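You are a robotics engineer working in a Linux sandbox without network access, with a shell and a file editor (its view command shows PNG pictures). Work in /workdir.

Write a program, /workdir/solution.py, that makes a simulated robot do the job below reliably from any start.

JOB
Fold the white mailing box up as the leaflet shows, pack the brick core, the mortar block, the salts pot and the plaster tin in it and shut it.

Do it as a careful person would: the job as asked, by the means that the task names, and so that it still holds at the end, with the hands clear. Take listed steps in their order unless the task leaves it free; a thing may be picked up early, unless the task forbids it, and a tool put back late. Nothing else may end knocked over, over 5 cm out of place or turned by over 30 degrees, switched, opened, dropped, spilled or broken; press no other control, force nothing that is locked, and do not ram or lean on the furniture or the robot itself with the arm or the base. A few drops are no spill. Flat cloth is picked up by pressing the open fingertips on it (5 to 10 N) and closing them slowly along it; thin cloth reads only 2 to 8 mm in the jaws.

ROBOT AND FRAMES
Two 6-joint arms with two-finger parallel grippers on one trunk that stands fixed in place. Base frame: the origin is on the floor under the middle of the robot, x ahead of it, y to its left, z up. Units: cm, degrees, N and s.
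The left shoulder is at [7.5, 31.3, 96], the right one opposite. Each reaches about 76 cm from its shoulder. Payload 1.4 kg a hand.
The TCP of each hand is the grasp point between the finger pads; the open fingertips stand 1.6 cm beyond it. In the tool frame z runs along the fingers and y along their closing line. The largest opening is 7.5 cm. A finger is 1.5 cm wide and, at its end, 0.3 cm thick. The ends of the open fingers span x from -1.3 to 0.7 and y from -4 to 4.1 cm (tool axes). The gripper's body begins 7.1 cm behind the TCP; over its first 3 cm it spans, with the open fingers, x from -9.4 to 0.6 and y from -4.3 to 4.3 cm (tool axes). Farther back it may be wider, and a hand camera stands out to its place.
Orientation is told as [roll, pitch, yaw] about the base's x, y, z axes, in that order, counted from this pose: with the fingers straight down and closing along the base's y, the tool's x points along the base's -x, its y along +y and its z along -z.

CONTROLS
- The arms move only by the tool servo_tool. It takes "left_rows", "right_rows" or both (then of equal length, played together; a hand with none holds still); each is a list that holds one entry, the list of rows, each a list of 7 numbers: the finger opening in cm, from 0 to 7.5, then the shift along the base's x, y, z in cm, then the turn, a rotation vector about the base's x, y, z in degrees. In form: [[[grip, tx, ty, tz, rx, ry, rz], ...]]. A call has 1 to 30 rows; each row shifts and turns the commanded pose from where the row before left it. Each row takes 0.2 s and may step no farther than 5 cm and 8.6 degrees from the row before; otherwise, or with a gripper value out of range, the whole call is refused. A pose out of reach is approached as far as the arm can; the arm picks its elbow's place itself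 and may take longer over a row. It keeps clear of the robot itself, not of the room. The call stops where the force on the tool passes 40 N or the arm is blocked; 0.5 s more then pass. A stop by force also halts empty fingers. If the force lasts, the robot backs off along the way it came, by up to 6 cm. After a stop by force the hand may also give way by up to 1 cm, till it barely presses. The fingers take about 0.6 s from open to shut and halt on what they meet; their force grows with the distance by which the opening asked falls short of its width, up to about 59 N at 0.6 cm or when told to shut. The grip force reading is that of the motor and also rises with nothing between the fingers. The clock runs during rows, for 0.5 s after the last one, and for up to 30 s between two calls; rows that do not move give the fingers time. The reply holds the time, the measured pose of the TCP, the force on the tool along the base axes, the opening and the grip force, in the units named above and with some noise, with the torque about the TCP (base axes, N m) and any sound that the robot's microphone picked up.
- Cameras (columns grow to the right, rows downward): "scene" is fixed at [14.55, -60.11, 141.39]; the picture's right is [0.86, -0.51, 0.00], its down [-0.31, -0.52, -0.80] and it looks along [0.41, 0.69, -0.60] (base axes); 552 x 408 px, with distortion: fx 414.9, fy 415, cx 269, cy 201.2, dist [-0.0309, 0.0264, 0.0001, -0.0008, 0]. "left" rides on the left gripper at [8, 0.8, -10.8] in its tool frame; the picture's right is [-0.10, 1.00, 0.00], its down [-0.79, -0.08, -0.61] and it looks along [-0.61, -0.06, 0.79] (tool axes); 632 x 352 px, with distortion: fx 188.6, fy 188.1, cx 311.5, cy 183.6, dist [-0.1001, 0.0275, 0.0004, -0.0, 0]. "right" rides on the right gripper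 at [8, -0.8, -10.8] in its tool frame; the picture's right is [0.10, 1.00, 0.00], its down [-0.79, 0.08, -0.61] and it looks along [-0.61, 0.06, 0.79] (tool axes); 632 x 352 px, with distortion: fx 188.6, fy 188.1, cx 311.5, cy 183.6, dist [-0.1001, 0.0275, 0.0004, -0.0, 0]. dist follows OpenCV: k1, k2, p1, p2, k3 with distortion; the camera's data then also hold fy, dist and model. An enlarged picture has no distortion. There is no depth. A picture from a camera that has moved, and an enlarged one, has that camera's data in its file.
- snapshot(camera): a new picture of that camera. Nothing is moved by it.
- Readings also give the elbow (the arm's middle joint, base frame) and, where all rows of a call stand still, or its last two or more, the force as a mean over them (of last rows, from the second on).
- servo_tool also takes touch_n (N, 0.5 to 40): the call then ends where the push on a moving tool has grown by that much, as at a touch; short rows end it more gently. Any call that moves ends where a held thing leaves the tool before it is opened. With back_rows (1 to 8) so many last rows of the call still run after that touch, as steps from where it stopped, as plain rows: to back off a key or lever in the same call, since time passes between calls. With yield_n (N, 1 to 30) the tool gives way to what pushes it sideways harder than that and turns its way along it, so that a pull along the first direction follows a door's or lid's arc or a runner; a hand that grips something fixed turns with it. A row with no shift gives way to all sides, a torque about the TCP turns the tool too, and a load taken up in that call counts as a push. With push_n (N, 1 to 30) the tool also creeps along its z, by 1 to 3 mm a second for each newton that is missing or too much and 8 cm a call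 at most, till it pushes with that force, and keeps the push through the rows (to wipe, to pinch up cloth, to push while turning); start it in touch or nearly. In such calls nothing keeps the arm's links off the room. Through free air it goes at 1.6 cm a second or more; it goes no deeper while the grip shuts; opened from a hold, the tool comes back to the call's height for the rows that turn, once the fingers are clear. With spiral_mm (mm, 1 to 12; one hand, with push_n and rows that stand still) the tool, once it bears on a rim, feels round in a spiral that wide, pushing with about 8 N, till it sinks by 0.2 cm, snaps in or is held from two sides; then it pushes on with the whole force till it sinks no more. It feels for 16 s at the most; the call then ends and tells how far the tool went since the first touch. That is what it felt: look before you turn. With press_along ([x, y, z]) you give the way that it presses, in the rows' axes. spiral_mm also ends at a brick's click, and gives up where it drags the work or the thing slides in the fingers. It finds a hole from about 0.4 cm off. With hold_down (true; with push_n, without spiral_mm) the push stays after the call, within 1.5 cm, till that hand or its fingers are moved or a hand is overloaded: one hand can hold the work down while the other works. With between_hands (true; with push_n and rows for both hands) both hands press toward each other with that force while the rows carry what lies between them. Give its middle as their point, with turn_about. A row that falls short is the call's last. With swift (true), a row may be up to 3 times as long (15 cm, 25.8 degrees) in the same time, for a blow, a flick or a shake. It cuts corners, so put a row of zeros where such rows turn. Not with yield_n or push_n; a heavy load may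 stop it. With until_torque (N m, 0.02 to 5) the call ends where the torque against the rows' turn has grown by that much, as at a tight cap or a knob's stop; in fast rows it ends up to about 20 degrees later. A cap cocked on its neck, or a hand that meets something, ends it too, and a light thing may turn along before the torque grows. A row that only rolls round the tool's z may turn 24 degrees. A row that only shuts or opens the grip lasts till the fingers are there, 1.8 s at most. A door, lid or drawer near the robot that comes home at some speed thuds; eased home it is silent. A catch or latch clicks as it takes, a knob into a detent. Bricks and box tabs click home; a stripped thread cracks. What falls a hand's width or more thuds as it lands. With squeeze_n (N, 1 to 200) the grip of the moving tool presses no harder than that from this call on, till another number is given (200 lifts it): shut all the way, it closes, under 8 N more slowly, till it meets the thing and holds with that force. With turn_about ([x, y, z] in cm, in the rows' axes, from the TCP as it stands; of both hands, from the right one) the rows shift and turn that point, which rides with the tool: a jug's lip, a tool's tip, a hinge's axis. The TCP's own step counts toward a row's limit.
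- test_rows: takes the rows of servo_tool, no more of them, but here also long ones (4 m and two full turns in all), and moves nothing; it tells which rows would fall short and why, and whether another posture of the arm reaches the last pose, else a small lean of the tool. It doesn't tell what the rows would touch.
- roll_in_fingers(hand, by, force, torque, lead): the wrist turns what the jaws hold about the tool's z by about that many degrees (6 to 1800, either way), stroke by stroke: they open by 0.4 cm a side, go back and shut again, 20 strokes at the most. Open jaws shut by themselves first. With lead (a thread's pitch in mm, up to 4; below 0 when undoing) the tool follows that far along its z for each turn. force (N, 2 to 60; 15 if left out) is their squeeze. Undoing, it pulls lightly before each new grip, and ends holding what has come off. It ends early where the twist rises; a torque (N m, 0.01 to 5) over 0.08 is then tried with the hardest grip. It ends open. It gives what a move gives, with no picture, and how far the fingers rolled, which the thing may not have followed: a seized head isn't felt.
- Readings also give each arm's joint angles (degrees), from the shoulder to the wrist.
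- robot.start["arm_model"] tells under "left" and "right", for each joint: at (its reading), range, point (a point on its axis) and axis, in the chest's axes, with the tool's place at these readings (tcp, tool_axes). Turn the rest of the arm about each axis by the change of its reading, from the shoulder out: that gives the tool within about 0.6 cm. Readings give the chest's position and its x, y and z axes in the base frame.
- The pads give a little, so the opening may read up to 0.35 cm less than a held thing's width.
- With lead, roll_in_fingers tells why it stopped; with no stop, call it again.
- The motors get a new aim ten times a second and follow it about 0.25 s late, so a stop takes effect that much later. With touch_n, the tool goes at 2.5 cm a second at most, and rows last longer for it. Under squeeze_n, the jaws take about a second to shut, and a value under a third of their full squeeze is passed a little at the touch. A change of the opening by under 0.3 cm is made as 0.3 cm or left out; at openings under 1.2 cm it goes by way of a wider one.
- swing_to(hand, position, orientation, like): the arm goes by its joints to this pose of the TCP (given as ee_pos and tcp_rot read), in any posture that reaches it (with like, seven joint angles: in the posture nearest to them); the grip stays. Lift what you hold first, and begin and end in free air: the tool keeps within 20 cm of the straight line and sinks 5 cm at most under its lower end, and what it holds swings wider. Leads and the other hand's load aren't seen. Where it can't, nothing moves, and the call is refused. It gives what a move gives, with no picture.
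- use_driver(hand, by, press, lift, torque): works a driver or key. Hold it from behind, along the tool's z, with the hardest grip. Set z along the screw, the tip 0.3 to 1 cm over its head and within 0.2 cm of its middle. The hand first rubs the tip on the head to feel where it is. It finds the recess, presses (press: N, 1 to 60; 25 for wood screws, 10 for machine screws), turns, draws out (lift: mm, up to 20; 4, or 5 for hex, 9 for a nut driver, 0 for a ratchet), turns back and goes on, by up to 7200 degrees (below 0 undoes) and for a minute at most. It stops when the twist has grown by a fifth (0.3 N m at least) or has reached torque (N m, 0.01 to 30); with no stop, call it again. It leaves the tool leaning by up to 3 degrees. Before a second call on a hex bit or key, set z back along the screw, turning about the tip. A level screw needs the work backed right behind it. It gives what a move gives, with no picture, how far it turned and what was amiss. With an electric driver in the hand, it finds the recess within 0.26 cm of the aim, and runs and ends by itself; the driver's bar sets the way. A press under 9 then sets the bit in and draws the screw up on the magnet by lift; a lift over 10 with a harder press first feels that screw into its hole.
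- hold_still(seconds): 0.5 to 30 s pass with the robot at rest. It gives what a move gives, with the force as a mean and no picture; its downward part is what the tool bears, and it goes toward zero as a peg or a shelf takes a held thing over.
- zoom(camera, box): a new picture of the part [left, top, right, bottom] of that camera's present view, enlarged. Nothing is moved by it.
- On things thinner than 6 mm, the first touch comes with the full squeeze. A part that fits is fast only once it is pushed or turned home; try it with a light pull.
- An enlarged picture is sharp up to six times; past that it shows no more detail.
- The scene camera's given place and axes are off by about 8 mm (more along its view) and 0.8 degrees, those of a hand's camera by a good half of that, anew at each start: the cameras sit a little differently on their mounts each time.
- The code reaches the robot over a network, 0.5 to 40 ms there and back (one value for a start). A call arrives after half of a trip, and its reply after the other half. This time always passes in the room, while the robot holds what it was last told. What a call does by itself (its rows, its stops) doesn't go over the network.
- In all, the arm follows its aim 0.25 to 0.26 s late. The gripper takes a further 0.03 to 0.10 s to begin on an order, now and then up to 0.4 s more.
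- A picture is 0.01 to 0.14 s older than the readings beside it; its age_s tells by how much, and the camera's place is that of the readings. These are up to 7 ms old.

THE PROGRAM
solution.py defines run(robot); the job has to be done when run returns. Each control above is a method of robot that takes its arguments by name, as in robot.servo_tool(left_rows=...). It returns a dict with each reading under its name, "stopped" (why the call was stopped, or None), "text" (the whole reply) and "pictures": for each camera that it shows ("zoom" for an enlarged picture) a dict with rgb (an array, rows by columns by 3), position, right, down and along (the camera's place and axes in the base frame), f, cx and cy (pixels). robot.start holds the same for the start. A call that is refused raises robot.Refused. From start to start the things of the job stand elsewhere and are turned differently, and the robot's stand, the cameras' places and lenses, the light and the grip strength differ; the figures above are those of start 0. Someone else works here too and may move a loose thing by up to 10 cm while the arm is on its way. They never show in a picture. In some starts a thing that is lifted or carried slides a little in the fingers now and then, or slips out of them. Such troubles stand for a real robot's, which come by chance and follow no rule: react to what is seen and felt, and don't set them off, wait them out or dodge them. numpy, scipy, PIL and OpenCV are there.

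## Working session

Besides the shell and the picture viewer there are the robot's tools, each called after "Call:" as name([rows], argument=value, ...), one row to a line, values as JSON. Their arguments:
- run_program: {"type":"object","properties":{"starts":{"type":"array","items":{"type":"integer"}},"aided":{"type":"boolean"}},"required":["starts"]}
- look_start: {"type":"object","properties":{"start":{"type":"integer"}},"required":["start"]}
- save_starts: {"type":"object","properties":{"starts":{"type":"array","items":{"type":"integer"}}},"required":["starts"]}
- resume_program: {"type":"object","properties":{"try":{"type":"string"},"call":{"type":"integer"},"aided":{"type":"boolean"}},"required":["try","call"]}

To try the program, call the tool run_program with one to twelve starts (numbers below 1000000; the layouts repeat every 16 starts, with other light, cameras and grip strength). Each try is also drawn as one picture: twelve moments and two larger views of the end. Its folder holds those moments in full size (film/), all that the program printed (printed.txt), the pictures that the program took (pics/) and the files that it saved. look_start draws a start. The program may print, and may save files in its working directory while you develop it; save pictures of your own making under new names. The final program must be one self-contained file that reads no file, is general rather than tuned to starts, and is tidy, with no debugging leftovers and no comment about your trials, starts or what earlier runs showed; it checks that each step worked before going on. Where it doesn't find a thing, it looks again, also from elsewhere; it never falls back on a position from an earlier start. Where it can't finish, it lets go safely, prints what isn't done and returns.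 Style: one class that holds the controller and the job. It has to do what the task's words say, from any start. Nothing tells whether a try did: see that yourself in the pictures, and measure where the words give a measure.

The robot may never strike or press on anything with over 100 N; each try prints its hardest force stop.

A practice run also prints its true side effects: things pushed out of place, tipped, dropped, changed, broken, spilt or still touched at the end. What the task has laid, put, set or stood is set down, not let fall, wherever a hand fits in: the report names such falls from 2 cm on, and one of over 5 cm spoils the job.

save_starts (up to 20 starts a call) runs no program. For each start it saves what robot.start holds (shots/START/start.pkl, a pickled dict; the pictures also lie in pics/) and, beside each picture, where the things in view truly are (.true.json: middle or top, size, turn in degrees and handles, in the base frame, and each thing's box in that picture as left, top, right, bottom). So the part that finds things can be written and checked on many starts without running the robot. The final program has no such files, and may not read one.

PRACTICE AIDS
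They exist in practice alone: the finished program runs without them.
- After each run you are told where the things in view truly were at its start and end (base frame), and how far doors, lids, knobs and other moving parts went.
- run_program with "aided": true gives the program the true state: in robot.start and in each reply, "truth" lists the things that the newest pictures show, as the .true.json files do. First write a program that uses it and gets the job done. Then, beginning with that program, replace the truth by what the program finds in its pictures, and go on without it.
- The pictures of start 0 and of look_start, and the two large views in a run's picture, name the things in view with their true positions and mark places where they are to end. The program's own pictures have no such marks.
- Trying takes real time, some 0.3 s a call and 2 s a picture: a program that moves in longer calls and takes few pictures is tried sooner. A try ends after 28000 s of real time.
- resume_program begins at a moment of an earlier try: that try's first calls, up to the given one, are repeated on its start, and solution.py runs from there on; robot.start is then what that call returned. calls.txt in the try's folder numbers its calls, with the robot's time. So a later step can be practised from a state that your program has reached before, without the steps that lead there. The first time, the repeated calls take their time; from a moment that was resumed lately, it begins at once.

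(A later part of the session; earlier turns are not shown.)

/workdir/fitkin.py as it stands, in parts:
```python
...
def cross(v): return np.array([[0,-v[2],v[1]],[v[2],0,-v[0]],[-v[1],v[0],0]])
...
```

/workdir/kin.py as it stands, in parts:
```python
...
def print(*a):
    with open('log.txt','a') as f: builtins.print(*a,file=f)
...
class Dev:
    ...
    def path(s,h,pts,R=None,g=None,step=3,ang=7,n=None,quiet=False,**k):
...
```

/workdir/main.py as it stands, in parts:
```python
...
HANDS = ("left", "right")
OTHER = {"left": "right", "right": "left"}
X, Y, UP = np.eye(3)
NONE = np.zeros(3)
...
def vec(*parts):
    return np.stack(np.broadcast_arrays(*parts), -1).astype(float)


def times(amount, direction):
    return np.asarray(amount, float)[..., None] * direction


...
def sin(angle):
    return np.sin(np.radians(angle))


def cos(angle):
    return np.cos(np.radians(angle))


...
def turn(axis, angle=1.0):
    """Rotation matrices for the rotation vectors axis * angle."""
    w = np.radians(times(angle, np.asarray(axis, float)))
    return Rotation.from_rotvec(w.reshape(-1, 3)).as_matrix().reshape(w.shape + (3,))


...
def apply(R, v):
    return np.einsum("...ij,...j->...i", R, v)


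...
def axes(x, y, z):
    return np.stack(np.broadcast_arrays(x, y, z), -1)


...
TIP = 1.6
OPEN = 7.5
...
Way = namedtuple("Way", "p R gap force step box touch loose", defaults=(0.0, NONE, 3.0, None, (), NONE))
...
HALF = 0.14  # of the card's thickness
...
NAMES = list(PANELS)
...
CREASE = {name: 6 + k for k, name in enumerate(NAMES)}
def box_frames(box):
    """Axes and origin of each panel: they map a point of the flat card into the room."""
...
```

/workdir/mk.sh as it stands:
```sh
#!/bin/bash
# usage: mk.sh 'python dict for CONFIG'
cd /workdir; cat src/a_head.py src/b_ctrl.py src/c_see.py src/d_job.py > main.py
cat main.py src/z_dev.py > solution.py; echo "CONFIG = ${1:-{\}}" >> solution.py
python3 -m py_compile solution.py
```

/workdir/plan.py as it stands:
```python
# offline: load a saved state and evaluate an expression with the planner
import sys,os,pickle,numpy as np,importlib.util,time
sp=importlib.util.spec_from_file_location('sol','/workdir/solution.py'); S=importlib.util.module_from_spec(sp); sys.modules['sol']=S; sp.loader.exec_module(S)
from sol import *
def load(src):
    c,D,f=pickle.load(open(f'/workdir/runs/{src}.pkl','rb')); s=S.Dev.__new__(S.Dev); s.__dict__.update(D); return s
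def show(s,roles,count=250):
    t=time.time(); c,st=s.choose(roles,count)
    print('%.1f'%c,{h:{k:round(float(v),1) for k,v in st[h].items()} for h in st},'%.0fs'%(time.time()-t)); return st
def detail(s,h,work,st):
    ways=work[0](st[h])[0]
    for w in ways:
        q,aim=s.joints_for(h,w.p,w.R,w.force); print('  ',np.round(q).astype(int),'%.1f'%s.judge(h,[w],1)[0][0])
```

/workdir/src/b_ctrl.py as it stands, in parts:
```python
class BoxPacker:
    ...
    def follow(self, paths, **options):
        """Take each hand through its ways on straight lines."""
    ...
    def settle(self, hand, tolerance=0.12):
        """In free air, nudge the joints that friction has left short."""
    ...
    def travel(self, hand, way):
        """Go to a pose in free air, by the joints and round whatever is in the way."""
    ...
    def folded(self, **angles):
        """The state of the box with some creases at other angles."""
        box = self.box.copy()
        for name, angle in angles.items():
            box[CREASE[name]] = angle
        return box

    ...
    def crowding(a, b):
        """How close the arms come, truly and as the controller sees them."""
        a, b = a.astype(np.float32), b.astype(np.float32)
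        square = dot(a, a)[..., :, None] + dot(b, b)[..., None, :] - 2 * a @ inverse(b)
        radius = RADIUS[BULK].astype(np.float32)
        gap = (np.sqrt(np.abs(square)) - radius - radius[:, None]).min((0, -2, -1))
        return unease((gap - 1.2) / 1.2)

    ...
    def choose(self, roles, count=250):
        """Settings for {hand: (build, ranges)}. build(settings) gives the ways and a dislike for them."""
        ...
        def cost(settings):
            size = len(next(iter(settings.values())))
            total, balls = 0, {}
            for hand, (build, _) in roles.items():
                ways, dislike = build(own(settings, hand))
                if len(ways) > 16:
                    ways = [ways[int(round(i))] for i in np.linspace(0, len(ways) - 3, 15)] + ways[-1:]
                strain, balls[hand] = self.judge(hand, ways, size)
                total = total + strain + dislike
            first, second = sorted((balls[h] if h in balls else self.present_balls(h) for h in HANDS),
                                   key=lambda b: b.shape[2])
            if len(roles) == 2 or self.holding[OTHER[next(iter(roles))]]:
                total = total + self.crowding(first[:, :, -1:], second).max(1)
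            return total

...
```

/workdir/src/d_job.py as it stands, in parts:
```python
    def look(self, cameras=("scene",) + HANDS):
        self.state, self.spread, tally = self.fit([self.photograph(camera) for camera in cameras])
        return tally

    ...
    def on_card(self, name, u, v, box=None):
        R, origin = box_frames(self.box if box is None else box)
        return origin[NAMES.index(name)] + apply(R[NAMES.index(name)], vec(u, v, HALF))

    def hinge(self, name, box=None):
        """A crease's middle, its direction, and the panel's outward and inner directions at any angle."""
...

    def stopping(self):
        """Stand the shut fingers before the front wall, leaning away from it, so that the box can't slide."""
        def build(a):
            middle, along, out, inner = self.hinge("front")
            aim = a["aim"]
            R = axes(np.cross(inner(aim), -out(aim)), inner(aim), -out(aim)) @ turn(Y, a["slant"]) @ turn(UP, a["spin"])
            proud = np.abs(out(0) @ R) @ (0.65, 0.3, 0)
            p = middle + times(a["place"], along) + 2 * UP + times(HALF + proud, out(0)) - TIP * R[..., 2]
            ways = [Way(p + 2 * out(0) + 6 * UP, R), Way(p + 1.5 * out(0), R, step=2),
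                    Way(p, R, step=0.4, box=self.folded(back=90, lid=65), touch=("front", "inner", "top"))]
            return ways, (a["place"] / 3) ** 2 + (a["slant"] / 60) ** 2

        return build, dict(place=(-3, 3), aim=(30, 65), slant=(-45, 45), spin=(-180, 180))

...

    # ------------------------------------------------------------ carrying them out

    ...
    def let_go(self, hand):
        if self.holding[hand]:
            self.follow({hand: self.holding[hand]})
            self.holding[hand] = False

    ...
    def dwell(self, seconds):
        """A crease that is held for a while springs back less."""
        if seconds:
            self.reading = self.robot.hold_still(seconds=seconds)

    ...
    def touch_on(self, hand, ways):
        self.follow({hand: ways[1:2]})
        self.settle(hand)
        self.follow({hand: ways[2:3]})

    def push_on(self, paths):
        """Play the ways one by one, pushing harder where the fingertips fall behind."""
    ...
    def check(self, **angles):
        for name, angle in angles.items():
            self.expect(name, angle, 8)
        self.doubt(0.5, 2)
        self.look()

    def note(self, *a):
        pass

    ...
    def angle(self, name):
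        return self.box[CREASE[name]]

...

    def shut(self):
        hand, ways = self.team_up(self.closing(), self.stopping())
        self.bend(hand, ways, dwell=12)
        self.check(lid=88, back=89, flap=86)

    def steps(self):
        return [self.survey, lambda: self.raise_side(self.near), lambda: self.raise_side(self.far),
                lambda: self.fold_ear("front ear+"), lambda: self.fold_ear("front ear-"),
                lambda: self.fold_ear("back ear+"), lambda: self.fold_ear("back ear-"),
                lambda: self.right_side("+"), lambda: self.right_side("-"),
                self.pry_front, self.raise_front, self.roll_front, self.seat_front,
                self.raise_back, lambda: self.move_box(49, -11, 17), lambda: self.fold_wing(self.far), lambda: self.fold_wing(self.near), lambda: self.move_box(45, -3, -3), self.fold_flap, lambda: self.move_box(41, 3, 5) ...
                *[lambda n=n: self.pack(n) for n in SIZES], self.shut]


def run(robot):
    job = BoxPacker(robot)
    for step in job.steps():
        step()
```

```bash
cd /workdir; cat runs/056_start12/log.txt | cut -c1-150; cat runs/053_start12/log.txt | tail -50 | cut -c1-150
```

```text
== 24 <lambda> call 636
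  plan left 3.8 {left:{place:-0.0 slant:8.1 flip:0.5 lean:41.2} right:{place:0.1 aim:34.1 slant:-2.0 spin:-1.8}}
 c639 r z1.9 -0.2 -0.1 -0.3 F 0.4 0.5 0.2 | back=20 front=90 inner=91 be-=85 fe-=90 w-=90 s-=90 flap=62 be+=90 fe+=90 w+=89 s+=89 top=88 at=40.6,1.7,7
 c649 l z2.2 0.1 0.0 -0.5 F -1.9 1.5 1.8 | 
 c650 l z2.4 0.1 -0.1 -0.3 F -2.1 1.4 2.7 | 
 c651 l z6.4 0.0 -0.4 -0.1 F -2.2 2.1 2.7 | back=32
 c652 l z9.7 0.2 -0.3 -0.1 F -2.0 1.9 2.9 | back=42 lid=3
 c653 l z12.2 0.3 -0.3 -0.0 F -1.7 1.4 2.1 | back=52 lid=5
 c654 l z13.7 0.2 -0.1 -0.2 F -1.9 1.7 3.0 | back=62 lid=7
 c655 l z14.5 0.0 -0.2 -0.4 F -2.0 2.5 5.0 | back=71 lid=9
 c656 l z14.9 0.0 -0.1 -0.3 F -2.0 2.5 5.3 | back=83
 c657 l z15.0 0.2 -0.3 0.0 F -1.6 1.6 4.2 | back=90
 c658 l z14.5 0.2 0.0 -0.0 F -1.9 1.1 3.3 | lid=18
 c659 l z13.4 0.2 -0.0 -0.2 F -2.2 1.9 3.6 | lid=31
 c660 l z12.2 0.1 -0.1 -0.1 F -1.8 1.2 2.3 | be-=90 lid=44
 c661 l z10.9 0.2 -0.1 -0.2 F -1.7 1.4 2.3 | lid=55
 c662 l z10.3 0.2 -0.1 -0.2 F -2.0 1.5 1.6 | lid=60
 c663 l z12.4 -0.1 0.1 -0.4 F -2.0 2.0 2.7 g 7.51 | at=40.6,1.7,8/0
 c664 l z11.6 -0.1 -0.1 0.0 F -1.2 0.8 3.6 g 7.51 | lid=58
 c665 l z10.8 -0.0 -0.5 0.0 F -1.3 1.2 4.2 g 7.51 | lid=60
 c666 l z10.6 0.1 -0.8 0.1 F -0.7 1.6 2.1 g 6.4 | lid=62 flap=68
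 c667 l z10.5 0.1 -0.6 0.0 F -0.9 1.6 1.3 g 6.4 | back=87 lid=66
 c668 l z10.0 0.2 -0.4 -0.4 F -1.4 2.3 3.0 g 5.43 | back=85 lid=71 flap=74 at=40.5,2.2,7/0
 c669 l z10.0 -0.0 -0.6 -0.2 F -1.2 2.9 3.8 g 4.43 | flap=79 at=40.3,2.7,7/0
 c670 l z8.8 -0.1 -0.4 -0.0 F -1.1 2.6 3.3 g 4.43 | lid=77 at=40.3,2.8,7/0
 c671 l z7.5 0.1 -0.0 -0.0 F -0.9 1.9 1.6 g 4.43 | back=87 lid=82 flap=66 at=40.2,3.7,7/0
 c672 l z6.9 0.1 0.7 -0.6 F -0.9 0.7 1.6 g 5.37 | lid=85 flap=54
 c673 l z7.1 -0.0 0.6 -0.4 F -1.1 0.2 4.1 g 5.37 | back=89 lid=83
 c674 l z7.3 0.0 0.4 -0.3 F -1.0 -0.2 4.5 g 5.37 | lid=81
 c675 l z7.6 0.1 -0.1 -0.0 F -1.0 -0.0 2.2 g 5.99 | lid=83
 c676 l z7.3 0.2 -0.0 0.4 F -1.0 0.1 -1.0 g 5.99 | lid=86 flap=37
 c677 l z6.7 0.1 -0.2 0.9 F -0.2 -0.3 -7.4 g 5.97 | flap=21
 c678 l z6.4 0.2 -0.2 0.7 F -0.1 -0.6 -10.7 g 5.97 | lid=89 flap=3
 c679 l z6.3 0.2 -0.2 0.8 F -0.2 -0.5 -12.7 g 5.94 | 
 c680 held 0.2 -0.1 0.6 lid=92 flap=-18
 c681 l z16.3 0.2 0.2 -0.7 F -1.5 1.7 5.2 g 5.99 | back=82 lid=58 flap=5
 c681 rest 
 c684 look 684/1218 40.3 4.0 7.4  | OFF lid=96(58) flap=86(5)
== end call 684 back=82 front=90 inner=91 be-=89 fe-=90 w-=89 s-=90 lid=58 flap=5 be+=89 fe+=90 w+=88 s+=89 top=88 at=40.2,3.7,7/0
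 c603 l z1.7 0.1 -0.1 0.8 F 1.0 -0.1 -5.9 | 
 c604 l z1.7 0.3 -0.0 0.5 F 0.0 0.1 -2.5 g 5.37 | back=12 at=41.5,1.0,4/0
 c605 l z8.3 0.3 0.2 -0.8 F -1.1 -0.1 -0.8 g 5.4 | at=41.4,1.0,4/0
== 22 <lambda> call 608
  plan right 0.8 {right:{heading:-0.5 lean:-25.2 turn:92.2 u:0.3 v:0.1}}
 c614 r z0.4 -0.2 -0.2 -0.1 F 0.6 0.3 -0.5 g 7.26 | 
 c617 r z3.3 -0.3 0.1 -0.2 F 0.3 -0.1 0.3 | 
 c619 r z0.6 -0.8 -0.5 -0.1 F 0.0 -0.3 -1.2 | 
 c620 r z0.5 -0.6 -0.2 -0.3 F -0.1 -0.7 2.4 g 5.78 | at=41.5,1.0,4/0
== 23 <lambda> call 624
  plan right 1.7 {right:{heading:-41.5 lean:-3.8 turn:10.7 u:-0.5 v:0.1}}
 c629 r z0.3 -0.4 -0.1 -0.1 F 0.3 0.1 1.3 g 7.4 | 
 c632 r z3.2 -0.1 0.1 -0.2 F 0.1 -0.2 0.9 | 
 c634 r z0.6 -0.1 -0.2 -0.0 F -0.1 -0.1 -2.5 | at=41.4,1.0,4/0
 c635 r z0.5 -0.1 -0.1 -0.2 F 0.0 -0.1 0.6 g 6.64 | be-=82 s-=89 at=41.1,0.9,5/0
 c639 look 602/849 41.1 2.0 4.2  | OFF be-=88(82)
== 24 shut call 639
  plan left 1.3 {left:{place:-1.3 slant:22.6 flip:0.9 lean:45.0}}
 c645 l z3.3 -0.0 -0.2 -0.9 F -4.2 3.5 2.6 g 7.48 | 
 c650 l z3.8 0.4 0.1 -0.4 F -3.6 1.4 0.3 g 7.48 | 
 c651 l z4.0 0.3 -0.1 -0.3 F -4.2 2.4 1.9 g 7.48 | 
 c652 l z7.5 0.4 -0.4 -0.2 F -3.8 2.4 1.6 g 7.48 | back=22
 c653 l z10.6 0.3 -0.5 -0.2 F -4.3 3.9 4.6 g 7.48 | back=30 lid=5
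 c654 l z13.5 0.2 -0.3 -0.1 F -4.1 3.6 5.9 g 7.48 | back=41 be-=85
 c655 l z15.4 0.1 -0.1 -0.4 F -4.8 3.9 7.8 g 7.48 | back=50
 c656 l z16.8 0.2 -0.1 -0.4 F -4.3 3.1 8.2 g 7.48 | back=60 be-=87 lid=8
 c657 l z17.7 0.2 -0.1 -0.2 F -3.8 1.9 7.6 g 7.48 | back=70
 c658 l z17.4 0.3 -0.1 0.1 F -3.2 0.7 5.2 g 7.48 | back=82 be-=89
 c659 l z16.1 0.1 -0.4 -0.1 F -3.1 0.3 4.5 g 7.48 | back=90
 c660 l z15.0 0.1 -0.0 -0.2 F -3.1 0.1 4.2 g 7.48 | lid=15
 c661 l z14.4 0.1 0.1 -0.1 F -2.6 -0.6 2.8 g 7.48 | lid=24
 c662 l z13.4 0.1 -0.1 -0.0 F -2.6 -0.3 2.3 g 7.48 | lid=36
 c663 l z11.9 0.2 -0.3 -0.3 F -2.6 0.1 2.2 g 7.48 | lid=49
 c664 l z10.6 0.2 -0.2 -0.2 F -2.8 0.7 2.6 g 7.48 | lid=59
 c665 l z10.2 0.1 -0.7 -0.1 F -2.8 1.6 3.2 g 5.86 | lid=61 flap=92 at=41.0,0.6,5/0
 c666 l z9.8 0.1 -0.7 -0.1 F -2.6 1.9 2.3 g 5.37 | flap=103
 c667 l z9.7 0.0 0.1 -0.0 F -2.0 1.1 1.3 g 4.54 | back=87 lid=65 flap=123
 c668 l z8.5 0.0 0.4 -0.2 F -2.0 0.5 0.7 g 4.72 | lid=69 flap=126
 c669 l z7.6 -0.0 0.1 -0.1 F -2.4 0.7 1.5 g 4.75 | back=89 lid=73
 c670 l z7.6 0.1 0.4 -0.2 F -1.7 -0.2 -0.2 g 5.13 | lid=76 flap=119
 c671 l z7.4 0.1 0.2 -0.6 F -2.2 0.4 2.4 g 6.08 | lid=81 flap=97
 c672 l z7.5 0.1 0.1 -0.6 F -2.5 0.5 4.3 g 6.08 | 
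 c673 l z7.8 0.2 -0.2 -0.3 F -2.6 0.8 4.9 g 6.08 | 
 c674 l z7.2 0.3 -0.4 -0.2 F -2.8 1.5 3.1 g 6.08 | lid=86 flap=94
 c675 l z6.0 0.3 -0.3 0.1 F -1.9 1.3 -2.2 g 6.08 | lid=92 flap=89
 c676 held 0.3 -0.2 0.1 at=41.0,0.7,5/0
 c677 l z12.7 0.1 0.3 -0.8 F -2.7 2.4 5.3 g 6.08 | back=84 lid=63
 c677 rest 
 c680 look 1043/1259 41.3 0.7 5.9  | OFF be-=82(89) lid=68(63) back=79(84)
== end call 680 back=84 front=90 inner=92 be-=89 fe-=90 w-=90 s-=90 lid=63 flap=88 be+=90 fe+=90 w+=89 s+=90 top=88 at=41.0,0.7,5/0
```

View /workdir/start0/pics/000_scene.png

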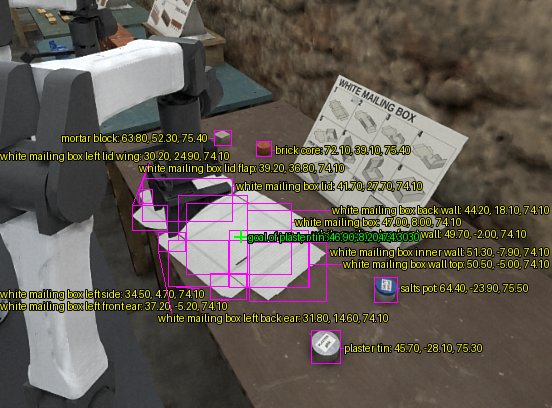

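```bash
cd /workdir
python3 - <<'E'
import re
s=open('src/d_job.py').read()
a=s.index('    def stopping(self):'); b=s.index('    # ------------------------------------------------------------ carrying them out')
open('old_closing.txt','w').write(s[a:b])
new='''    def shutting_stages(self):
        """States of the box as the lid is swept over (9), the flap tucked in (8) and the lid pressed home (3)."""
        first, flap = self.angle("back") + self.angle("lid"), self.angle("flap")
        stages = [(t, flap) for t in (*np.linspace(first, max(first, 90), 5), *np.linspace(max(first, 90), 150, 5)[1:])]
        stages += [(150, flap)] * 3 + [(150, flap + 15), (150, 100), (152, 114), (160, 114), (168, 112)]
        stages += [(170, 96), (176, 92), (181, 90)]
        return [self.folded(back=max(min(t, 90) - self.angle("lid") * (t < 90), self.angle("back")),
                            lid=max(t - 90, self.angle("lid")), flap=folded) for t, folded in stages]

    def closing(self):
        """Sweep the lid over with the shut fingers, which slide on towards its hinge and press it home."""
        boxes = self.shutting_stages()

        def build(a):
            along, out, inner = self.hinge("back")[1:]
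            first = self.angle("back") + self.angle("lid")
            start = np.clip((19.8 * sin(min(first, 60)) - 1) / 0.85, 1, 5)
            ways = []
            for box in boxes:
                t = box[CREASE["back"]] + box[CREASE["lid"]]
                depth = np.interp(t, (first, first + 25), (0, -0.8)) + start + np.interp(t, (90, 135), (0, 9.8 - start))
                aim = 90 - a["lean"] + np.interp(t, (30, 70, 120, 150), (0, 0.6, 0.6, 1)) * (a["lean"] - a["last lean"])
                facing = axes(np.cross(inner(aim), -out(aim)), inner(aim), -out(aim)) @ turn(Y, a["slant"])
                touching = np.maximum(t, aim + 11)
                tip = self.on_card("lid", a["place"], 27.46, box) - HALF * inner(t) - times(depth, out(touching))
                proud = 0.65 * np.abs(sin(a["slant"])) * sin(touching - aim) + 0.3 * np.abs(cos(touching - aim))
                tip = tip - times(HALF + proud, inner(touching))
                ways.append(Way(tip - TIP * facing[..., 2], facing @ turn(UP, 180 * (a["flip"] > 0)), 0,
                                np.interp(t, (90, 135, 152, 168, 181), (1.2, 2.5, 2.5, 4, 9)) * inner(t), step=1,
                                box=box, touch=("lid", "flap")))
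            clear = ways[0]._replace(p=ways[0].p + 1.5 * out(0), force=NONE, step=2)
            ways = [clear._replace(p=clear.p - 7 * clear.R[..., 2]), clear, ways[0]._replace(force=NONE)] + ways
            ways.append(ways[-1]._replace(p=ways[-1].p + 1 * UP, force=NONE, step=0.25))
            ways.append(ways[-1]._replace(p=ways[-1].p + 6 * UP + 4 * out(0), step=2))
            return ways, ((a["slant"] / 40) ** 2 + ((a["lean"] - 45) / 30) ** 2 + ((a["last lean"] - 25) / 30) ** 2
                          + (a["place"] / 5) ** 2)

        return build, {"place": (-4, 4), "slant": (-30, 30), "flip": (-1, 1), "lean": (35, 55), "last lean": (10, 40)}

    def tucking(self):
        """Keep the box from sliding while its lid is swept over, then push the flap in behind the front wall."""
        boxes = self.shutting_stages()

        def build(a):
            middle, along, out, inner = self.hinge("front")
            aim = a["aim"]
            R = axes(np.cross(inner(aim), -out(aim)), inner(aim), -out(aim)) @ turn(Y, a["slant"]) @ turn(UP, a["spin"])

            def against(point, normal, box, room=0.0, force=0.0, **more):
                proud = np.abs(normal @ R) @ (0.65, 0.3, 0)
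                return Way(point + times(2 * HALF + proud + room, normal) - TIP * R[..., 2], R, 0, -force * normal,
                           box=box, touch=("front", "inner", "top", "flap"), **more)

            def on_flap(box, *more):
                normal = -box_frames(box)[0][NAMES.index("flap")][:, 2]
                return against(self.on_card("flap", a["place"], 30.7, box), normal, box, *more, step=0.6)

            wall = self.on_card("front", a["place"], -9.7)
            ways = [against(wall + 6 * UP, out(0), None, 2), against(wall, out(0), None, 1.5, step=2)]
            ways += [against(wall, out(0), box, step=0.4) for box in boxes[:1] + boxes[:9]]
            ways += [against(wall + 4 * UP, out(0), boxes[9], 3.5, step=2), on_flap(boxes[10], 1.5), on_flap(boxes[11])]
            ways += [on_flap(box, 0, force) for box, force in zip(boxes[12:17], (1.5, 2.5, 3, 3, 3))]
            ways += [against(wall + 6 * UP, out(0), box, room, step=1) for box, room in zip(boxes[17:], (1, 3, 3))]
            ways += [ways[-1], ways[-1]._replace(p=ways[-1].p + 3 * UP, step=2)]
            return ways, (a["place"] / 4) ** 2 + (a["slant"] / 60) ** 2 + ((aim - 48) / 30) ** 2

        return build, dict(place=(-3, 3), aim=(35, 60), slant=(-40, 40), spin=(-180, 180))

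'''
s=s[:a]+new+s[b:]
a=s.index('    def shut(self):'); b=s.index('    def steps(self):')
s=s[:a]+'''    def shut(self):
        for hand in HANDS:
            self.let_go(hand)
        options = [self.choose({hand: self.closing(), OTHER[hand]: self.tucking()}) + (hand,) for hand in HANDS]
        cost, settings, hand = min(options, key=lambda option: option[0])
        self.note("plan", hand, cost, settings)
        other = OTHER[hand]

        def paths():
            return {hand: self.closing()[0](settings[hand])[0], other: self.tucking()[0](settings[other])[0]}

        for each in (other, hand):
            self.travel(each, paths()[each][0])
        self.look()
        ways = paths()
        for each in (other, hand):
            self.touch_on(each, ways[each])
        self.push_on({hand: ways[hand][3:12]})
        self.follow({other: ways[other][12:14]})
        self.settle(other)
        self.push_on({each: ways[each][14:-2] for each in HANDS})
        self.dwell(12)
        for each in (hand, other):
            self.follow({each: ways[each][-2:]})
        self.check(lid=88, back=89, flap=86)

'''+s[b:]
open('src/d_job.py','w').write(s)
s=open('src/b_ctrl.py').read()
s=s.replace('''                total = total + self.crowding(first[:, :, -1:], second).max(1)''','''                total = total + self.crowding(first if first.shape == second.shape else first[:, :, -1:], second).max(1)''')
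open('src/b_ctrl.py','w').write(s)
E
./mk.sh "{'resume':'052_start12/state24','until':25,'cheat':True,'verbose':True,'swap':{24:'sh'}}"
cat > /tmp/p.py <<'E'
import sys; sys.path.insert(0,'/workdir')
from plan import *
s=load('052_start12/state24'); s.things={}
print(s.box)
st=show(s,{'left':s.closing(),'right':s.tucking()})
detail(s,'left',s.closing(),st); print(); detail(s,'right',s.tucking(),st)
E
python3 /tmp/p.py
```

```text
[40.71  2.37 74.14  0.   -0.    7.86 -0.    0.    0.   89.19 90.74 90.5  21.12 -0.53 62.73 89.07 89.95 88.42 91.37 90.92 90.03 89.59 87.93]
3.0 {'left': {'place': 0.1, 'slant': 3.7, 'flip': 0.3, 'lean': 51.3, 'last lean': 21.4}, 'right': {'place': -0.8, 'aim': 52.1, 'slant': -7.0, 'spin': 56.8}} 4s
   [ 28  39 105  54 -47  24] 0.0
   [ 19  42 113  34 -49  11] 0.4
   [ 17  41 115  30 -50   7] 2.7
   [ 17  41 115  30 -50   7] 2.8
   [ 12  29 116  34 -47  -1] 1.3
   [  2  20 115  36 -38 -13] 0.8
   [ -8  17 109  39 -30 -24] 0.5
   [-15  19 106  37 -28 -32] 0.1
   [-18  21 106  32 -27 -35] 0.0
   [-20  24 107  27 -27 -37] 0.0
   [-23  28 105  28 -21 -38] 0.0
   [-26  31 100  32 -15 -40] 0.0
   [-26  31 100  32 -15 -40] 0.0
   [-26  31 100  32 -15 -40] 0.0
   [-26  31 100  32 -15 -40] 0.0
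   [-26  31 100  32 -15 -40] 0.0
   [-26  31 100  32 -15 -40] 0.0
   [-26  32 100  32 -15 -40] 0.0
   [-27  33 100  31 -15 -41] 0.0
   [-27  34 100  30 -15 -41] 0.0
   [-27  34 100  29 -15 -41] 0.0
   [-27  35 100  28 -14 -41] 0.0
   [-27  35 101  28 -14 -41] 0.0
   [-27  34 100  29 -15 -41] 0.0
   [-22  25  99  41 -16 -36] 0.0

   [ 12  36 106  29  37  67] 0.0
   [ 12  45 107  18  37  68] 0.1
   [ 15  45 107  16  36  70] 0.1
   [ 15  45 107  16  36  70] 0.1
   [ 15  45 107  16  36  70] 0.1
   [ 15  45 107  16  36  70] 0.1
   [ 15  45 107  16  36  70] 0.1
   [ 15  45 107  16  36  70] 0.1
   [ 15  45 107  16  36  70] 0.1
   [ 15  45 107  16  36  70] 0.1
   [ 15  45 107  16  36  70] 0.3
   [ 15  45 107  16  36  70] 0.1
   [  9  39 106  27  37  64] 0.0
   [ 15  31 103  35  36  70] 0.0
   [ 16  33 104  31  36  72] 0.0
   [ 16  33 104  30  36  73] 0.0
   [ 18  34 105  28  35  74] 0.0
   [ 18  35 105  26  35  75] 0.0
   [ 18  38 106  23  36  74] 0.1
   [ 17  41 107  19  36  74] 0.1
   [ 13  36 106  28  36  69] 0.0
   [ 10  37 105  30  37  65] 0.0
   [ 10  37 105  30  37  65] 0.0
   [ 10  37 105  30  37  65] 0.0
   [ 10  33 103  36  37  65] 0.0
```

Call:
resume_program(try="052_start12", call=636, aided=true)

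```text
start 12: the program ran to its end; ended at 1066 s after 59 calls; force stops 0; side effects: lab box lid is still touched; picture: runs/057_start12/film.png
truly, at the start (base frame, cm): white mailing box middle [44.7, -0.7, 74.1], turned 23.0 degrees; brick core middle [41.2, 47.7, 75.4], turned -167.0 degrees; white mailing box inside top [44.7, -0.5, 74.3], turned 23.0 degrees; mortar block middle [61.8, 45.7, 75.4], turned 29.0 degrees; salts pot middle [58.8, -26.2, 75.5], turned 160.0 degrees; plaster tin middle [33.2, -27.1, 75.3], turned -158.0 degrees; white mailing box left side middle [32.8, -5.7, 74.1], turned to 0.0 degrees (shut 90.0, open 0.0); white mailing box left front ear middle [36.8, -15.1, 74.1], turned to -0.0 degrees (shut 90.0, open 0.0); white mailing box left back ear middle [28.9, 3.8, 74.1], turned to 0.0 degrees (shut 90.0, open 0.0); white mailing box front wall middle [48.8, -10.3, 74.1], turned to -0.0 degrees (shut 90.0, open 0.0); white mailing box wall top middle [50.0, -13.1, 74.1], turned to -0.0 degrees (shut 90.0, open 0.0); white mailing box left lid wing middle [25.9, 13.8, 74.1], turned to 0.0 degrees (shut 90.0, open 0.0); white mailing box lid middle [36.9, 18.1, 74.1], turned to 0.0 degrees (shut 90.0, open 0.0); white mailing box inner wall middle [51.1, -15.9, 74.1], turned to -0.0 degrees (shut 90.0, open 0.0); white mailing box lid flap middle [33.2, 26.8, 74.1], turned to 0.0 degrees (shut 90.0, open 0.0); white mailing box back wall middle [40.7, 9.0, 74.1], turned to -0.0 degrees (shut 90.0, open 0.0)
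truly, at the end (base frame, cm): white mailing box middle [40.2, 3.0, 74.1], turned 6.0 degrees; brick core middle [41.8, 7.2, 75.7], turned 166.0 degrees; white mailing box inside top [40.2, 3.2, 74.3], turned 6.0 degrees; mortar block middle [37.7, 1.3, 75.7], turned 19.0 degrees; salts pot middle [45.5, 1.7, 75.8], turned 152.0 degrees; plaster tin middle [33.5, 5.6, 75.6], turned -162.0 degrees; white mailing box lid middle [39.6, 8.7, 85.2], turned to 55.0 degrees (shut 90.0, open 0.0); white mailing box lid flap middle [40.2, 2.6, 91.8], turned to 42.7 degrees (shut 90.0, open 0.0); white mailing box wall top middle [41.0, -4.3, 79.7], turned to 87.6 degrees (shut 90.0, open 0.0); white mailing box right lid wing middle [49.5, 7.8, 84.4], turned to 88.4 degrees (shut 90.0, open 0.0); white mailing box left lid wing middle [30.1, 5.8, 84.4], turned to 89.2 degrees (shut 90.0, open 0.0); white mailing box back wall middle [39.3, 11.6, 76.7], turned to 68.4 degrees (shut 90.0, open 0.0); white mailing box front wall middle [41.0, -4.6, 76.9], turned to 89.5 degrees (shut 90.0, open 0.0); white mailing box right back ear middle [46.7, 11.1, 76.9], turned to 88.5 degrees (shut 90.0, open 0.0); white mailing box left back ear middle [32.3, 9.6, 76.9], turned to 88.5 degrees (shut 90.0, open 0.0); white mailing box right side middle [50.3, 4.0, 76.9], turned to 89.4 degrees (shut 90.0, open 0.0)
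truly, parts that move: white mailing box left side turns from 90 (shut) to 0 (open) degrees: 0 at the start, 0 to 89.9 on the way, 89.9 at the end; white mailing box left front ear turns from 90 (shut) to 0 (open) degrees: -0 at the start, -0 to -0 on the way, -0 at the end; white mailing box left back ear turns from 90 (shut) to 0 (open) degrees: 0 at the start, 0 to 90.1 on the way, 88.5 at the end; white mailing box front wall turns from 90 (shut) to 0 (open) degrees: -0 at the start, -0 to 90.5 on the way, 89.5 at the end; white mailing box wall top turns from 90 (shut) to 0 (open) degrees: -0 at the start, -0 to 88 on the way, 87.6 at the end; white mailing box left lid wing turns from 90 (shut) to 0 (open) degrees: 0 at the start, 0 to 89.7 on the way, 89.2 at the end; white mailing box lid turns from 90 (shut) to 0 (open) degrees: 0 at the start, -0.9 to 86.8 on the way, 55 at the end; white mailing box inner wall turns from 90 (shut) to 0 (open) degrees: -0 at the start, -0 to 91.6 on the way, 91.6 at the end
```

```bash
cd /workdir; cat runs/057_start12/log.txt | cut -c1-150
```

```text
== 24 <lambda> call 636
  plan left 3.0 {left:{place:0.1 slant:3.7 flip:0.3 lean:51.3 last lean:21.4} right:{place:-0.8 aim:52.1 slant:-7.0 spin:56.8}}
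 c642 r | back=20 front=90 inner=91 be-=85 fe-=90 w-=90 s-=90 flap=62 be+=90 fe+=90 w+=89 s+=89 top=88 at=40.6,1.7,8/0
 c647 r z2.2 -0.2 -0.1 -0.0 F 0.3 0.3 -0.1 | 
 c653 l z2.5 0.2 0.1 -0.5 F -1.9 0.8 1.1 | 
 c654 l z2.8 0.2 -0.2 -0.3 F -2.5 1.2 1.3 | 
 c655 l z8.5 -0.2 -0.4 -0.1 F -2.0 1.5 1.2 | back=37 lid=2
 c656 l z12.4 0.3 -0.2 -0.3 F -1.7 1.6 2.3 | back=52 lid=5
 c657 l z14.7 0.3 -0.1 -0.3 F -2.1 1.9 3.3 | back=67
 c658 l z15.6 0.1 -0.1 -0.3 F -2.2 1.8 2.8 | back=84 lid=8
 c659 l z14.0 -0.1 -0.2 -0.1 F -1.7 1.6 2.8 | back=90 be-=90 lid=13
 c660 l z11.8 0.0 -0.0 -0.1 F -1.5 0.7 1.8 | lid=26
 c661 l z10.2 0.2 -0.8 0.6 F -1.0 1.3 -0.4 | lid=43 at=40.6,1.7,7/0
 c662 l z9.7 0.2 -0.6 0.2 F -1.3 2.3 -0.1 | 
 c663 l z8.0 0.2 0.0 -0.3 F -1.5 2.1 -0.4 | lid=60
 c664 l z8.0 0.1 0.0 -0.4 F -1.4 1.7 0.8 | 
 c665 l z8.1 0.1 0.0 -0.4 F -1.4 1.5 2.2 | 
 c666 r z12.4 -0.1 -0.1 -0.0 F 0.8 1.1 -1.1 | 
 c671 l z7.9 0.1 -0.1 -0.5 F -0.6 0.7 1.6 | lid=62
 c671 r z11.0 -0.3 -0.0 -0.2 F 0.2 -0.0 0.1 | 
 c672 l z8.0 0.0 -0.1 -0.5 F -0.8 1.0 3.5 | flap=70
 c672 r z10.5 -0.3 -0.1 -0.1 F 0.7 1.7 -1.0 | 
 c673 l z8.0 0.1 -0.2 -0.5 F -0.9 1.1 4.4 | 
 c673 r z10.4 -0.3 -0.1 -0.2 F 1.0 1.8 -0.7 | 
 c674 l z8.1 0.0 -0.1 -0.4 F -0.8 1.0 5.0 | flap=90
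 c674 r z10.1 -0.3 -0.3 0.1 F 1.8 4.5 -1.2 | 
 c675 l z8.2 0.1 -0.2 -0.2 F -0.9 0.9 4.5 | back=85 lid=71 at=40.6,2.1,7/0
 c675 r z9.9 0.3 0.0 0.6 F 0.9 4.2 -0.7 | 
 c676 l z8.3 0.3 -0.5 -0.1 F -1.3 1.9 4.4 | lid=73 flap=79 at=40.4,2.7,6/0
 c676 r z9.4 0.1 0.2 0.2 F 0.3 2.6 -1.2 | 
 c677 l z7.7 0.3 -0.5 0.1 F -1.4 1.6 2.1 | lid=77 at=40.3,2.9,6/0
 c677 r z8.1 -0.0 0.4 0.9 F 0.8 3.5 -4.1 | 
 c678 l z7.7 0.4 -0.5 0.1 F -1.6 2.0 1.6 | 
 c678 r z7.8 0.1 0.2 0.7 F 0.6 3.3 -6.2 | 
 c679 l z7.3 -0.0 -0.2 -0.3 F -1.6 2.5 2.3 | back=87 lid=81 flap=68 at=40.2,2.9,6/0
 c679 r z6.2 -0.2 -0.5 -0.8 F -0.3 3.0 -4.6 | 
 c680 l z6.7 -0.1 0.1 -0.2 F -1.3 1.6 0.9 | lid=83 flap=63 at=40.2,3.0,6/0
 c680 r z5.7 -0.3 -0.4 0.4 F 1.8 6.3 -4.9 | 
 c681 l z6.7 -0.1 0.1 -0.2 F -1.0 1.3 0.9 | 
 c681 r z5.7 -0.3 -0.3 0.4 F 1.8 6.7 -6.5 | 
 c682 l z6.7 -0.1 0.1 -0.2 F -0.8 0.9 0.9 | 
 c682 r z5.7 -0.3 -0.4 0.5 F 2.1 7.1 -7.5 | 
 c683 l z6.6 -0.1 -0.0 -0.2 F -0.7 1.4 1.2 | back=89 flap=56
 c683 r z6.3 -0.3 -0.4 -1.6 F 0.3 -0.3 -1.2 | 
 c684 l z6.4 -0.1 -0.1 -0.4 F -0.6 1.8 1.6 | flap=52
 c684 r z8.8 0.5 0.4 0.5 F 0.8 0.4 0.1 | 
 c685 l z6.4 -0.2 -0.2 -0.4 F -0.5 2.3 3.1 | 
 c685 r z8.4 0.3 -0.0 0.3 F 0.8 1.1 -1.4 | 
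 c686 l z6.2 -0.0 -0.0 0.0 F -0.2 1.2 -1.2 | lid=85 flap=45
 c686 r z8.2 0.1 -0.0 0.1 F 0.4 0.4 -0.9 | 
 c687 l z6.0 0.0 -0.1 0.3 F 0.1 1.2 -4.8 | flap=37
 c687 r z8.2 0.1 -0.0 0.1 F 0.2 0.4 -0.9 | 
 c688 l z5.9 0.0 -0.2 0.3 F 0.0 1.7 -5.8 | flap=30
 c688 r z8.0 -0.2 -0.1 -0.1 F 0.7 0.9 -1.4 | 
 c689 l z5.8 0.1 -0.2 0.3 F 0.0 1.7 -7.3 | 
 c689 r z8.0 -0.2 -0.1 -0.1 F 0.9 0.9 -0.7 | 
 c690 held -0.1 -0.1 -0.1 lid=87 flap=25
 c691 l z12.0 0.3 0.4 -0.8 F -1.3 1.1 2.6 | back=68 be-=88 lid=55 flap=43 be+=88
 c695 look 728/1380 40.5 3.2 6.3  | OFF top=91(88) lid=91(55) flap=86(43) back=80(68)
== end call 695 back=68 front=90 inner=92 be-=88 fe-=90 w-=89 s-=90 lid=55 flap=43 be+=88 fe+=90 w+=88 s+=89 top=88 at=40.2,3.0,6/0
```

```bash
cd /workdir; python3 sec.py 057_start12 u -13 10 0 17 671 672 673 674 675 676 677 679
```

```text
(no output)
```

View /tmp/sec.png

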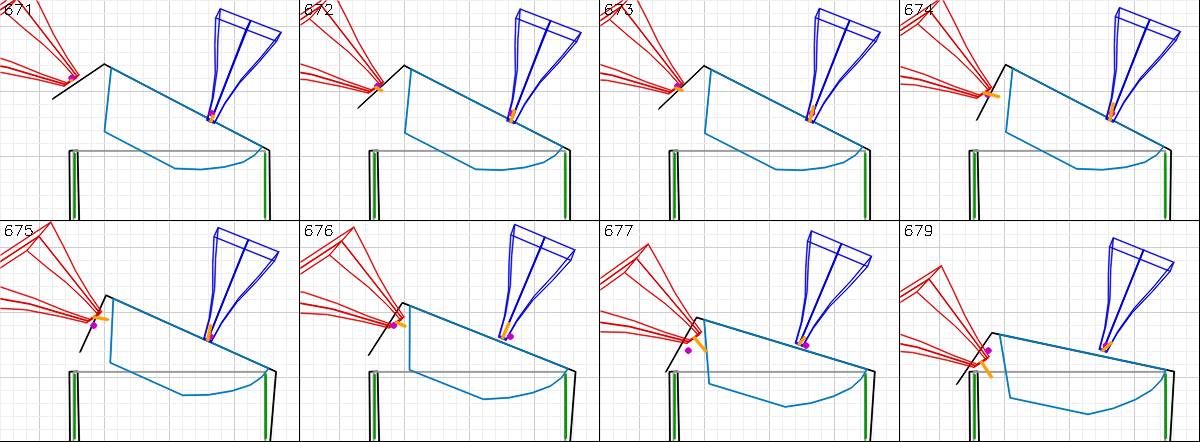

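```bash
cd /workdir; python3 - <<'E'
s=open('src/d_job.py').read()
a=s.index('    def shutting_stages(self):'); b=s.index('    # ------------------------------------------------------------ carrying them out')
new='''    def shutting_stages(self):
        """States of the box as the lid is swept over (9), the flap tucked in (8) and the lid pressed home (3)."""
        first, flap = self.angle("back") + self.angle("lid"), self.angle("flap")
        stages = [(t, flap) for t in (*np.linspace(first, max(first, 90), 5), *np.linspace(max(first, 90), 150, 5)[1:])]
        stages += [(150, flap)] * 3 + [(150, flap + 15), (149, 100), (150, 116), (159, 114), (167, 110)]
        stages += [(170, 96), (176, 92), (181, 90)]
        return [self.folded(back=max(min(t, 90) - self.angle("lid") * (t < 90), self.angle("back")),
                            lid=max(t - 90, self.angle("lid")), flap=folded) for t, folded in stages]

    def closing(self):
        """Sweep the lid over with one finger and press it home, while the other finger backs the box."""
        boxes = self.shutting_stages()

        def build(a):
            along, out, inner = self.hinge("back")[1:]
            first = self.angle("back") + self.angle("lid")
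            start = np.clip((19.8 * sin(min(first, 60)) - 1) / 0.85, 1, 5)
            ways = []
            for i, box in enumerate(boxes):
                t = box[CREASE["back"]] + box[CREASE["lid"]]
                depth = np.interp(t, (first, first + 25), (0, -0.8)) + start + np.interp(t, (90, 135), (0, 9.6 - start))
                aim = np.interp(t, (30, 70), (1, 0)) * (38 - a["lean"]) + np.interp(t, (150, 180), (52, 64))
                facing = axes(np.cross(inner(aim), -out(aim)), inner(aim), -out(aim)) @ turn(Y, a["slant"])
                touching = np.maximum(t, aim + 11)
                tip = self.on_card("lid", a["place"], 27.46, box) - HALF * inner(t) - times(depth, out(touching))
                proud = 0.65 * np.abs(sin(a["slant"])) * sin(touching - aim) + 0.3 * np.abs(cos(touching - aim))
                tip = tip - times(HALF + proud, inner(touching))
                behind = (self.on_card("back", 0, 12, box) - tip) @ out(0) + 0.35 + 0.4 * np.abs(sin(a["slant"]))
                gap = 0 if i < 9 else OPEN if i == 9 else behind / sin(aim)
                ways.append(Way(tip - apply(facing, vec(0, gap / 2, TIP)), facing @ turn(UP, 180 * (a["flip"] > 0)), gap,
                                np.interp(t, (90, 135, 152, 168, 181), (1.2, 2, 2, 3.5, 9)) * inner(t), step=1,
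                                box=box, touch=("lid", "flap", "back", "back ear+", "back ear-")))
            clear = ways[0]._replace(p=ways[0].p + 1.5 * out(0), force=NONE, step=2)
            ways = [clear._replace(p=clear.p - 7 * clear.R[..., 2]), clear, ways[0]._replace(force=NONE)] + ways
            ways.append(ways[-1]._replace(p=ways[-1].p + 1 * UP + 0.7 * out(0), force=NONE, step=0.25))
            ways.append(ways[-1]._replace(p=ways[-1].p + 6 * UP + 5 * out(0), step=2))
            return ways, (a["slant"] / 40) ** 2 + ((a["lean"] - 45) / 30) ** 2 + (a["place"] / 5) ** 2

        return build, dict(place=(-4, 4), slant=(-30, 30), flip=(-1, 1), lean=(35, 55))

    def tucking(self):
        """Keep the box from sliding while its lid is swept over, then push the flap in behind the front wall."""
        boxes = self.shutting_stages()

        def build(a):
            middle, along, out, inner = self.hinge("front")
            aim = a["aim"]
            R = axes(np.cross(inner(aim), -out(aim)), inner(aim), -out(aim)) @ turn(Y, a["slant"])
            R = R @ turn(UP, 180 * (a["flip"] > 0))

            def against(point, normal, box, room=0.0, force=NONE, **more):
                proud = np.abs(normal @ R) @ (0.65, 0.3, 0)
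                return Way(point + times(2 * HALF + proud + room, normal) - TIP * R[..., 2], R, 0, force,
                           box=box, touch=("front", "inner", "top", "flap"), **more)

            def on_flap(box, *more):
                normal = -box_frames(box)[0][NAMES.index("flap")][:, 2]
                return against(self.on_card("flap", a["place"], 31.1, box), normal, box, *more, step=0.6)

            wall = self.on_card("front", a["place"], -9.7)
            ways = [against(wall + 6 * UP, out(0), None, 2), against(wall, out(0), None, 1.5, step=2)]
            ways += [against(wall, out(0), box, step=0.4) for box in boxes[:1] + boxes[:9]]
            ways += [against(wall + 4 * UP, out(0), boxes[9], 3.5, step=2), on_flap(boxes[10], 1.5), on_flap(boxes[11])]
            ways += [on_flap(box, 0, -force * out(0)) for box, force in zip(boxes[12:17], (1.5, 2.5, 3, 3, 2.5))]
            ways += [against(wall + 6 * UP, out(0), box, room, step=1) for box, room in zip(boxes[17:], (1, 3, 3))]
            ways += [ways[-1], ways[-1]._replace(p=ways[-1].p + 3 * UP, step=2)]
            return ways, (a["place"] / 4) ** 2 + (a["slant"] / 60) ** 2 + ((aim - 48) / 30) ** 2

        return build, dict(place=(-3, 3), aim=(35, 60), slant=(-40, 40), flip=(-1, 1))

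'''
s=s[:a]+new+s[b:]
s=s.replace('''        self.push_on({hand: ways[hand][3:12]})
''','''        self.push_on({hand: ways[hand][3:14]})
''')
open('src/d_job.py','w').write(s)
E
./mk.sh "{'resume':'052_start12/state24','until':25,'cheat':True,'verbose':True,'swap':{24:'sh'}}"
cat > /tmp/p.py <<'E'
import sys; sys.path.insert(0,'/workdir')
from plan import *
s=load('052_start12/state24'); s.things={}
st=show(s,{'left':s.closing(),'right':s.tucking()})
print([round(float(w.gap),1) for w in s.closing()[0](st['left'])[0]])
E
python3 /tmp/p.py
```

```text
3.0 {'left': {'place': -0.2, 'slant': 2.9, 'flip': 1.0, 'lean': 51.1}, 'right': {'place': -0.1, 'aim': 42.9, 'slant': -5.1, 'flip': -0.6}} 4s
[0.0, 0.0, 0.0, 0.0, 0.0, 0.0, 0.0, 0.0, 0.0, 0.0, 0.0, 0.0, 7.5, 6.2, 6.2, 6.2, 6.1, 6.2, 6.4, 6.5, 6.5, 6.4, 6.4, 6.4, 6.4]
```

Call:
resume_program(try="052_start12", call=636, aided=true)

```text
start 12: the program ran to its end; ended at 1053 s after 42 calls; force stops 0; side effects: lab box lid is still touched; picture: runs/058_start12/film.png
truly, at the start (base frame, cm): white mailing box middle [44.7, -0.7, 74.1], turned 23.0 degrees; brick core middle [41.2, 47.7, 75.4], turned -167.0 degrees; white mailing box inside top [44.7, -0.5, 74.3], turned 23.0 degrees; mortar block middle [61.8, 45.7, 75.4], turned 29.0 degrees; salts pot middle [58.8, -26.2, 75.5], turned 160.0 degrees; plaster tin middle [33.2, -27.1, 75.3], turned -158.0 degrees; white mailing box left side middle [32.8, -5.7, 74.1], turned to 0.0 degrees (shut 90.0, open 0.0); white mailing box left front ear middle [36.8, -15.1, 74.1], turned to -0.0 degrees (shut 90.0, open 0.0); white mailing box left back ear middle [28.9, 3.8, 74.1], turned to 0.0 degrees (shut 90.0, open 0.0); white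 mailing box front wall middle [48.8, -10.3, 74.1], turned to -0.0 degrees (shut 90.0, open 0.0); white mailing box wall top middle [50.0, -13.1, 74.1], turned to -0.0 degrees (shut 90.0, open 0.0); white mailing box left lid wing middle [25.9, 13.8, 74.1], turned to 0.0 degrees (shut 90.0, open 0.0); white mailing box lid middle [36.9, 18.1, 74.1], turned to 0.0 degrees (shut 90.0, open 0.0); white mailing box inner wall middle [51.1, -15.9, 74.1], turned to -0.0 degrees (shut 90.0, open 0.0); white mailing box lid flap middle [33.2, 26.8, 74.1], turned to 0.0 degrees (shut 90.0, open 0.0); white mailing box back wall middle [40.7, 9.0, 74.1], turned to -0.0 degrees (shut 90.0, open 0.0)
truly, at the end (base frame, cm): white mailing box middle [40.5, 2.9, 74.1], turned 7.0 degrees; brick core middle [42.0, 7.2, 75.7], turned 168.0 degrees; white mailing box inside top [40.4, 3.0, 74.3], turned 7.0 degrees; mortar block middle [38.0, 1.3, 75.7], turned 20.0 degrees; salts pot middle [45.8, 1.9, 75.8], turned 153.0 degrees; plaster tin middle [33.7, 5.4, 75.6], turned -160.0 degrees; white mailing box lid middle [39.6, 9.8, 85.4], turned to 55.0 degrees (shut 90.0, open 0.0); white mailing box wall top middle [41.4, -4.4, 79.7], turned to 88.0 degrees (shut 90.0, open 0.0); white mailing box back wall middle [39.4, 11.8, 76.6], turned to 62.2 degrees (shut 90.0, open 0.0); white mailing box front wall middle [41.4, -4.8, 76.9], turned to 89.5 degrees (shut 90.0, open 0.0); white mailing box lid flap middle [40.3, 4.3, 92.2], turned to 51.4 degrees (shut 90.0, open 0.0); white mailing box left lid wing middle [30.2, 6.6, 84.7], turned to 88.7 degrees (shut 90.0, open 0.0); white mailing box right lid wing middle [49.5, 9.0, 84.7], turned to 88.3 degrees (shut 90.0, open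 0.0); white mailing box left back ear middle [32.4, 9.3, 76.9], turned to 88.5 degrees (shut 90.0, open 0.0); white mailing box right back ear middle [46.7, 11.1, 76.9], turned to 88.5 degrees (shut 90.0, open 0.0); white mailing box left side middle [30.4, 1.6, 76.9], turned to 89.9 degrees (shut 90.0, open 0.0)
truly, parts that move: white mailing box left side turns from 90 (shut) to 0 (open) degrees: 0 at the start, 0 to 89.9 on the way, 89.9 at the end; white mailing box left front ear turns from 90 (shut) to 0 (open) degrees: -0 at the start, -0 to -0 on the way, -0 at the end; white mailing box left back ear turns from 90 (shut) to 0 (open) degrees: 0 at the start, 0 to 90.1 on the way, 88.5 at the end; white mailing box front wall turns from 90 (shut) to 0 (open) degrees: -0 at the start, -0 to 89.5 on the way, 89.5 at the end; white mailing box wall top turns from 90 (shut) to 0 (open) degrees: -0 at the start, -0 to 88 on the way, 88 at the end; white mailing box left lid wing turns from 90 (shut) to 0 (open) degrees: 0 at the start, 0 to 89.7 on the way, 88.7 at the end; white mailing box lid turns from 90 (shut) to 0 (open) degrees: 0 at the start, -0.9 to 86.4 on the way, 55 at the end; white mailing box inner wall turns from 90 (shut) to 0 (open) degrees: -0 at the start, -0 to 91.2 on the way, 91.2 at the end
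```

```bash
cd /workdir; cat runs/058_start12/log.txt | cut -c1-150 | tail -n +12
```

```text
 c660 l z11.9 0.3 0.2 -0.1 F -1.6 -0.9 0.1 | lid=24
 c661 l z10.2 0.3 -0.7 0.5 F -2.1 2.2 0.3 | lid=42
 c662 l z9.6 0.3 -0.4 -0.0 F -2.1 2.4 -0.6 | lid=44
 c663 l z8.4 0.2 -0.1 -0.1 F -2.0 1.7 -1.8 | lid=58
 c664 l z8.6 0.3 -2.6 2.4 F -0.9 5.4 -6.7 g 7.4 | back=87 lid=84 flap=60 at=40.6,1.8,7/0
 c665 l z8.4 0.3 -2.5 2.5 F -0.8 6.1 -11.3 g 7.37 | flap=57
 c666 l z8.2 0.4 -2.6 2.5 F -0.8 6.8 -15.5 g 7.32 | flap=55 at=40.6,1.9,7/0
 c667 r z12.2 -0.2 -0.0 -0.1 F 0.6 0.2 0.0 | lid=86 flap=50
 c670 l z8.2 0.2 -1.7 1.5 F -0.3 2.6 -5.8 g 6.18 | 
 c670 r z10.9 -0.2 -0.1 -0.2 F 0.0 -0.0 0.2 | 
 c671 l z7.9 0.4 -1.7 1.6 F -0.2 3.6 -9.8 g 6.1 | 
 c671 r z10.8 -0.4 0.0 -0.3 F 0.3 -0.6 1.1 | 
 c672 l z7.8 0.4 -1.8 1.6 F -0.3 5.1 -13.1 g 6.08 | at=40.6,2.0,7/0
 c672 r z10.8 -0.2 0.1 -0.3 F 0.2 -0.9 2.0 | 
 c673 held -0.1 0.1 -0.2 flap=48
 c674 l | back=62 be-=88 lid=55 flap=51 be+=88 at=40.5,2.9,7/0
 c678 look 676/1169 40.8 2.1 6.9  | OFF lid=72(55) flap=86(51) back=88(62)
== end call 678 back=62 front=90 inner=91 be-=88 fe-=90 w-=89 s-=90 lid=55 flap=51 be+=88 fe+=90 w+=88 s+=89 top=88 at=40.5,2.9,7/0
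```

```bash
cd /workdir; python3 - <<'E'
s=open('src/d_job.py').read()
s=s.replace('''aim = np.interp(t, (30, 70), (1, 0)) * (38 - a["lean"]) + np.interp(t, (150, 180), (52, 64))''',
'''aim = np.interp(t, (30, 70), (1, 0)) * (38 - a["lean"]) + np.interp(i, (6, 8, 9, 10, 14, 19), (52, 74, 74, 52, 52, 64))''')
s=s.replace("gap = 0 if i < 9 else OPEN if i == 9 else behind / sin(aim)","gap = 0 if i < 9 else OPEN if i < 11 else behind / sin(aim)")
s=s.replace('''        self.push_on({hand: ways[hand][3:14]})
''','''        self.push_on({hand: ways[hand][3:12]})
        self.follow({hand: ways[hand][12:15]})
''')
open('src/d_job.py','w').write(s)
E
./mk.sh "{'resume':'052_start12/state24','until':25,'cheat':True,'verbose':True,'swap':{24:'sh'}}"
```

```text
(no output)
```

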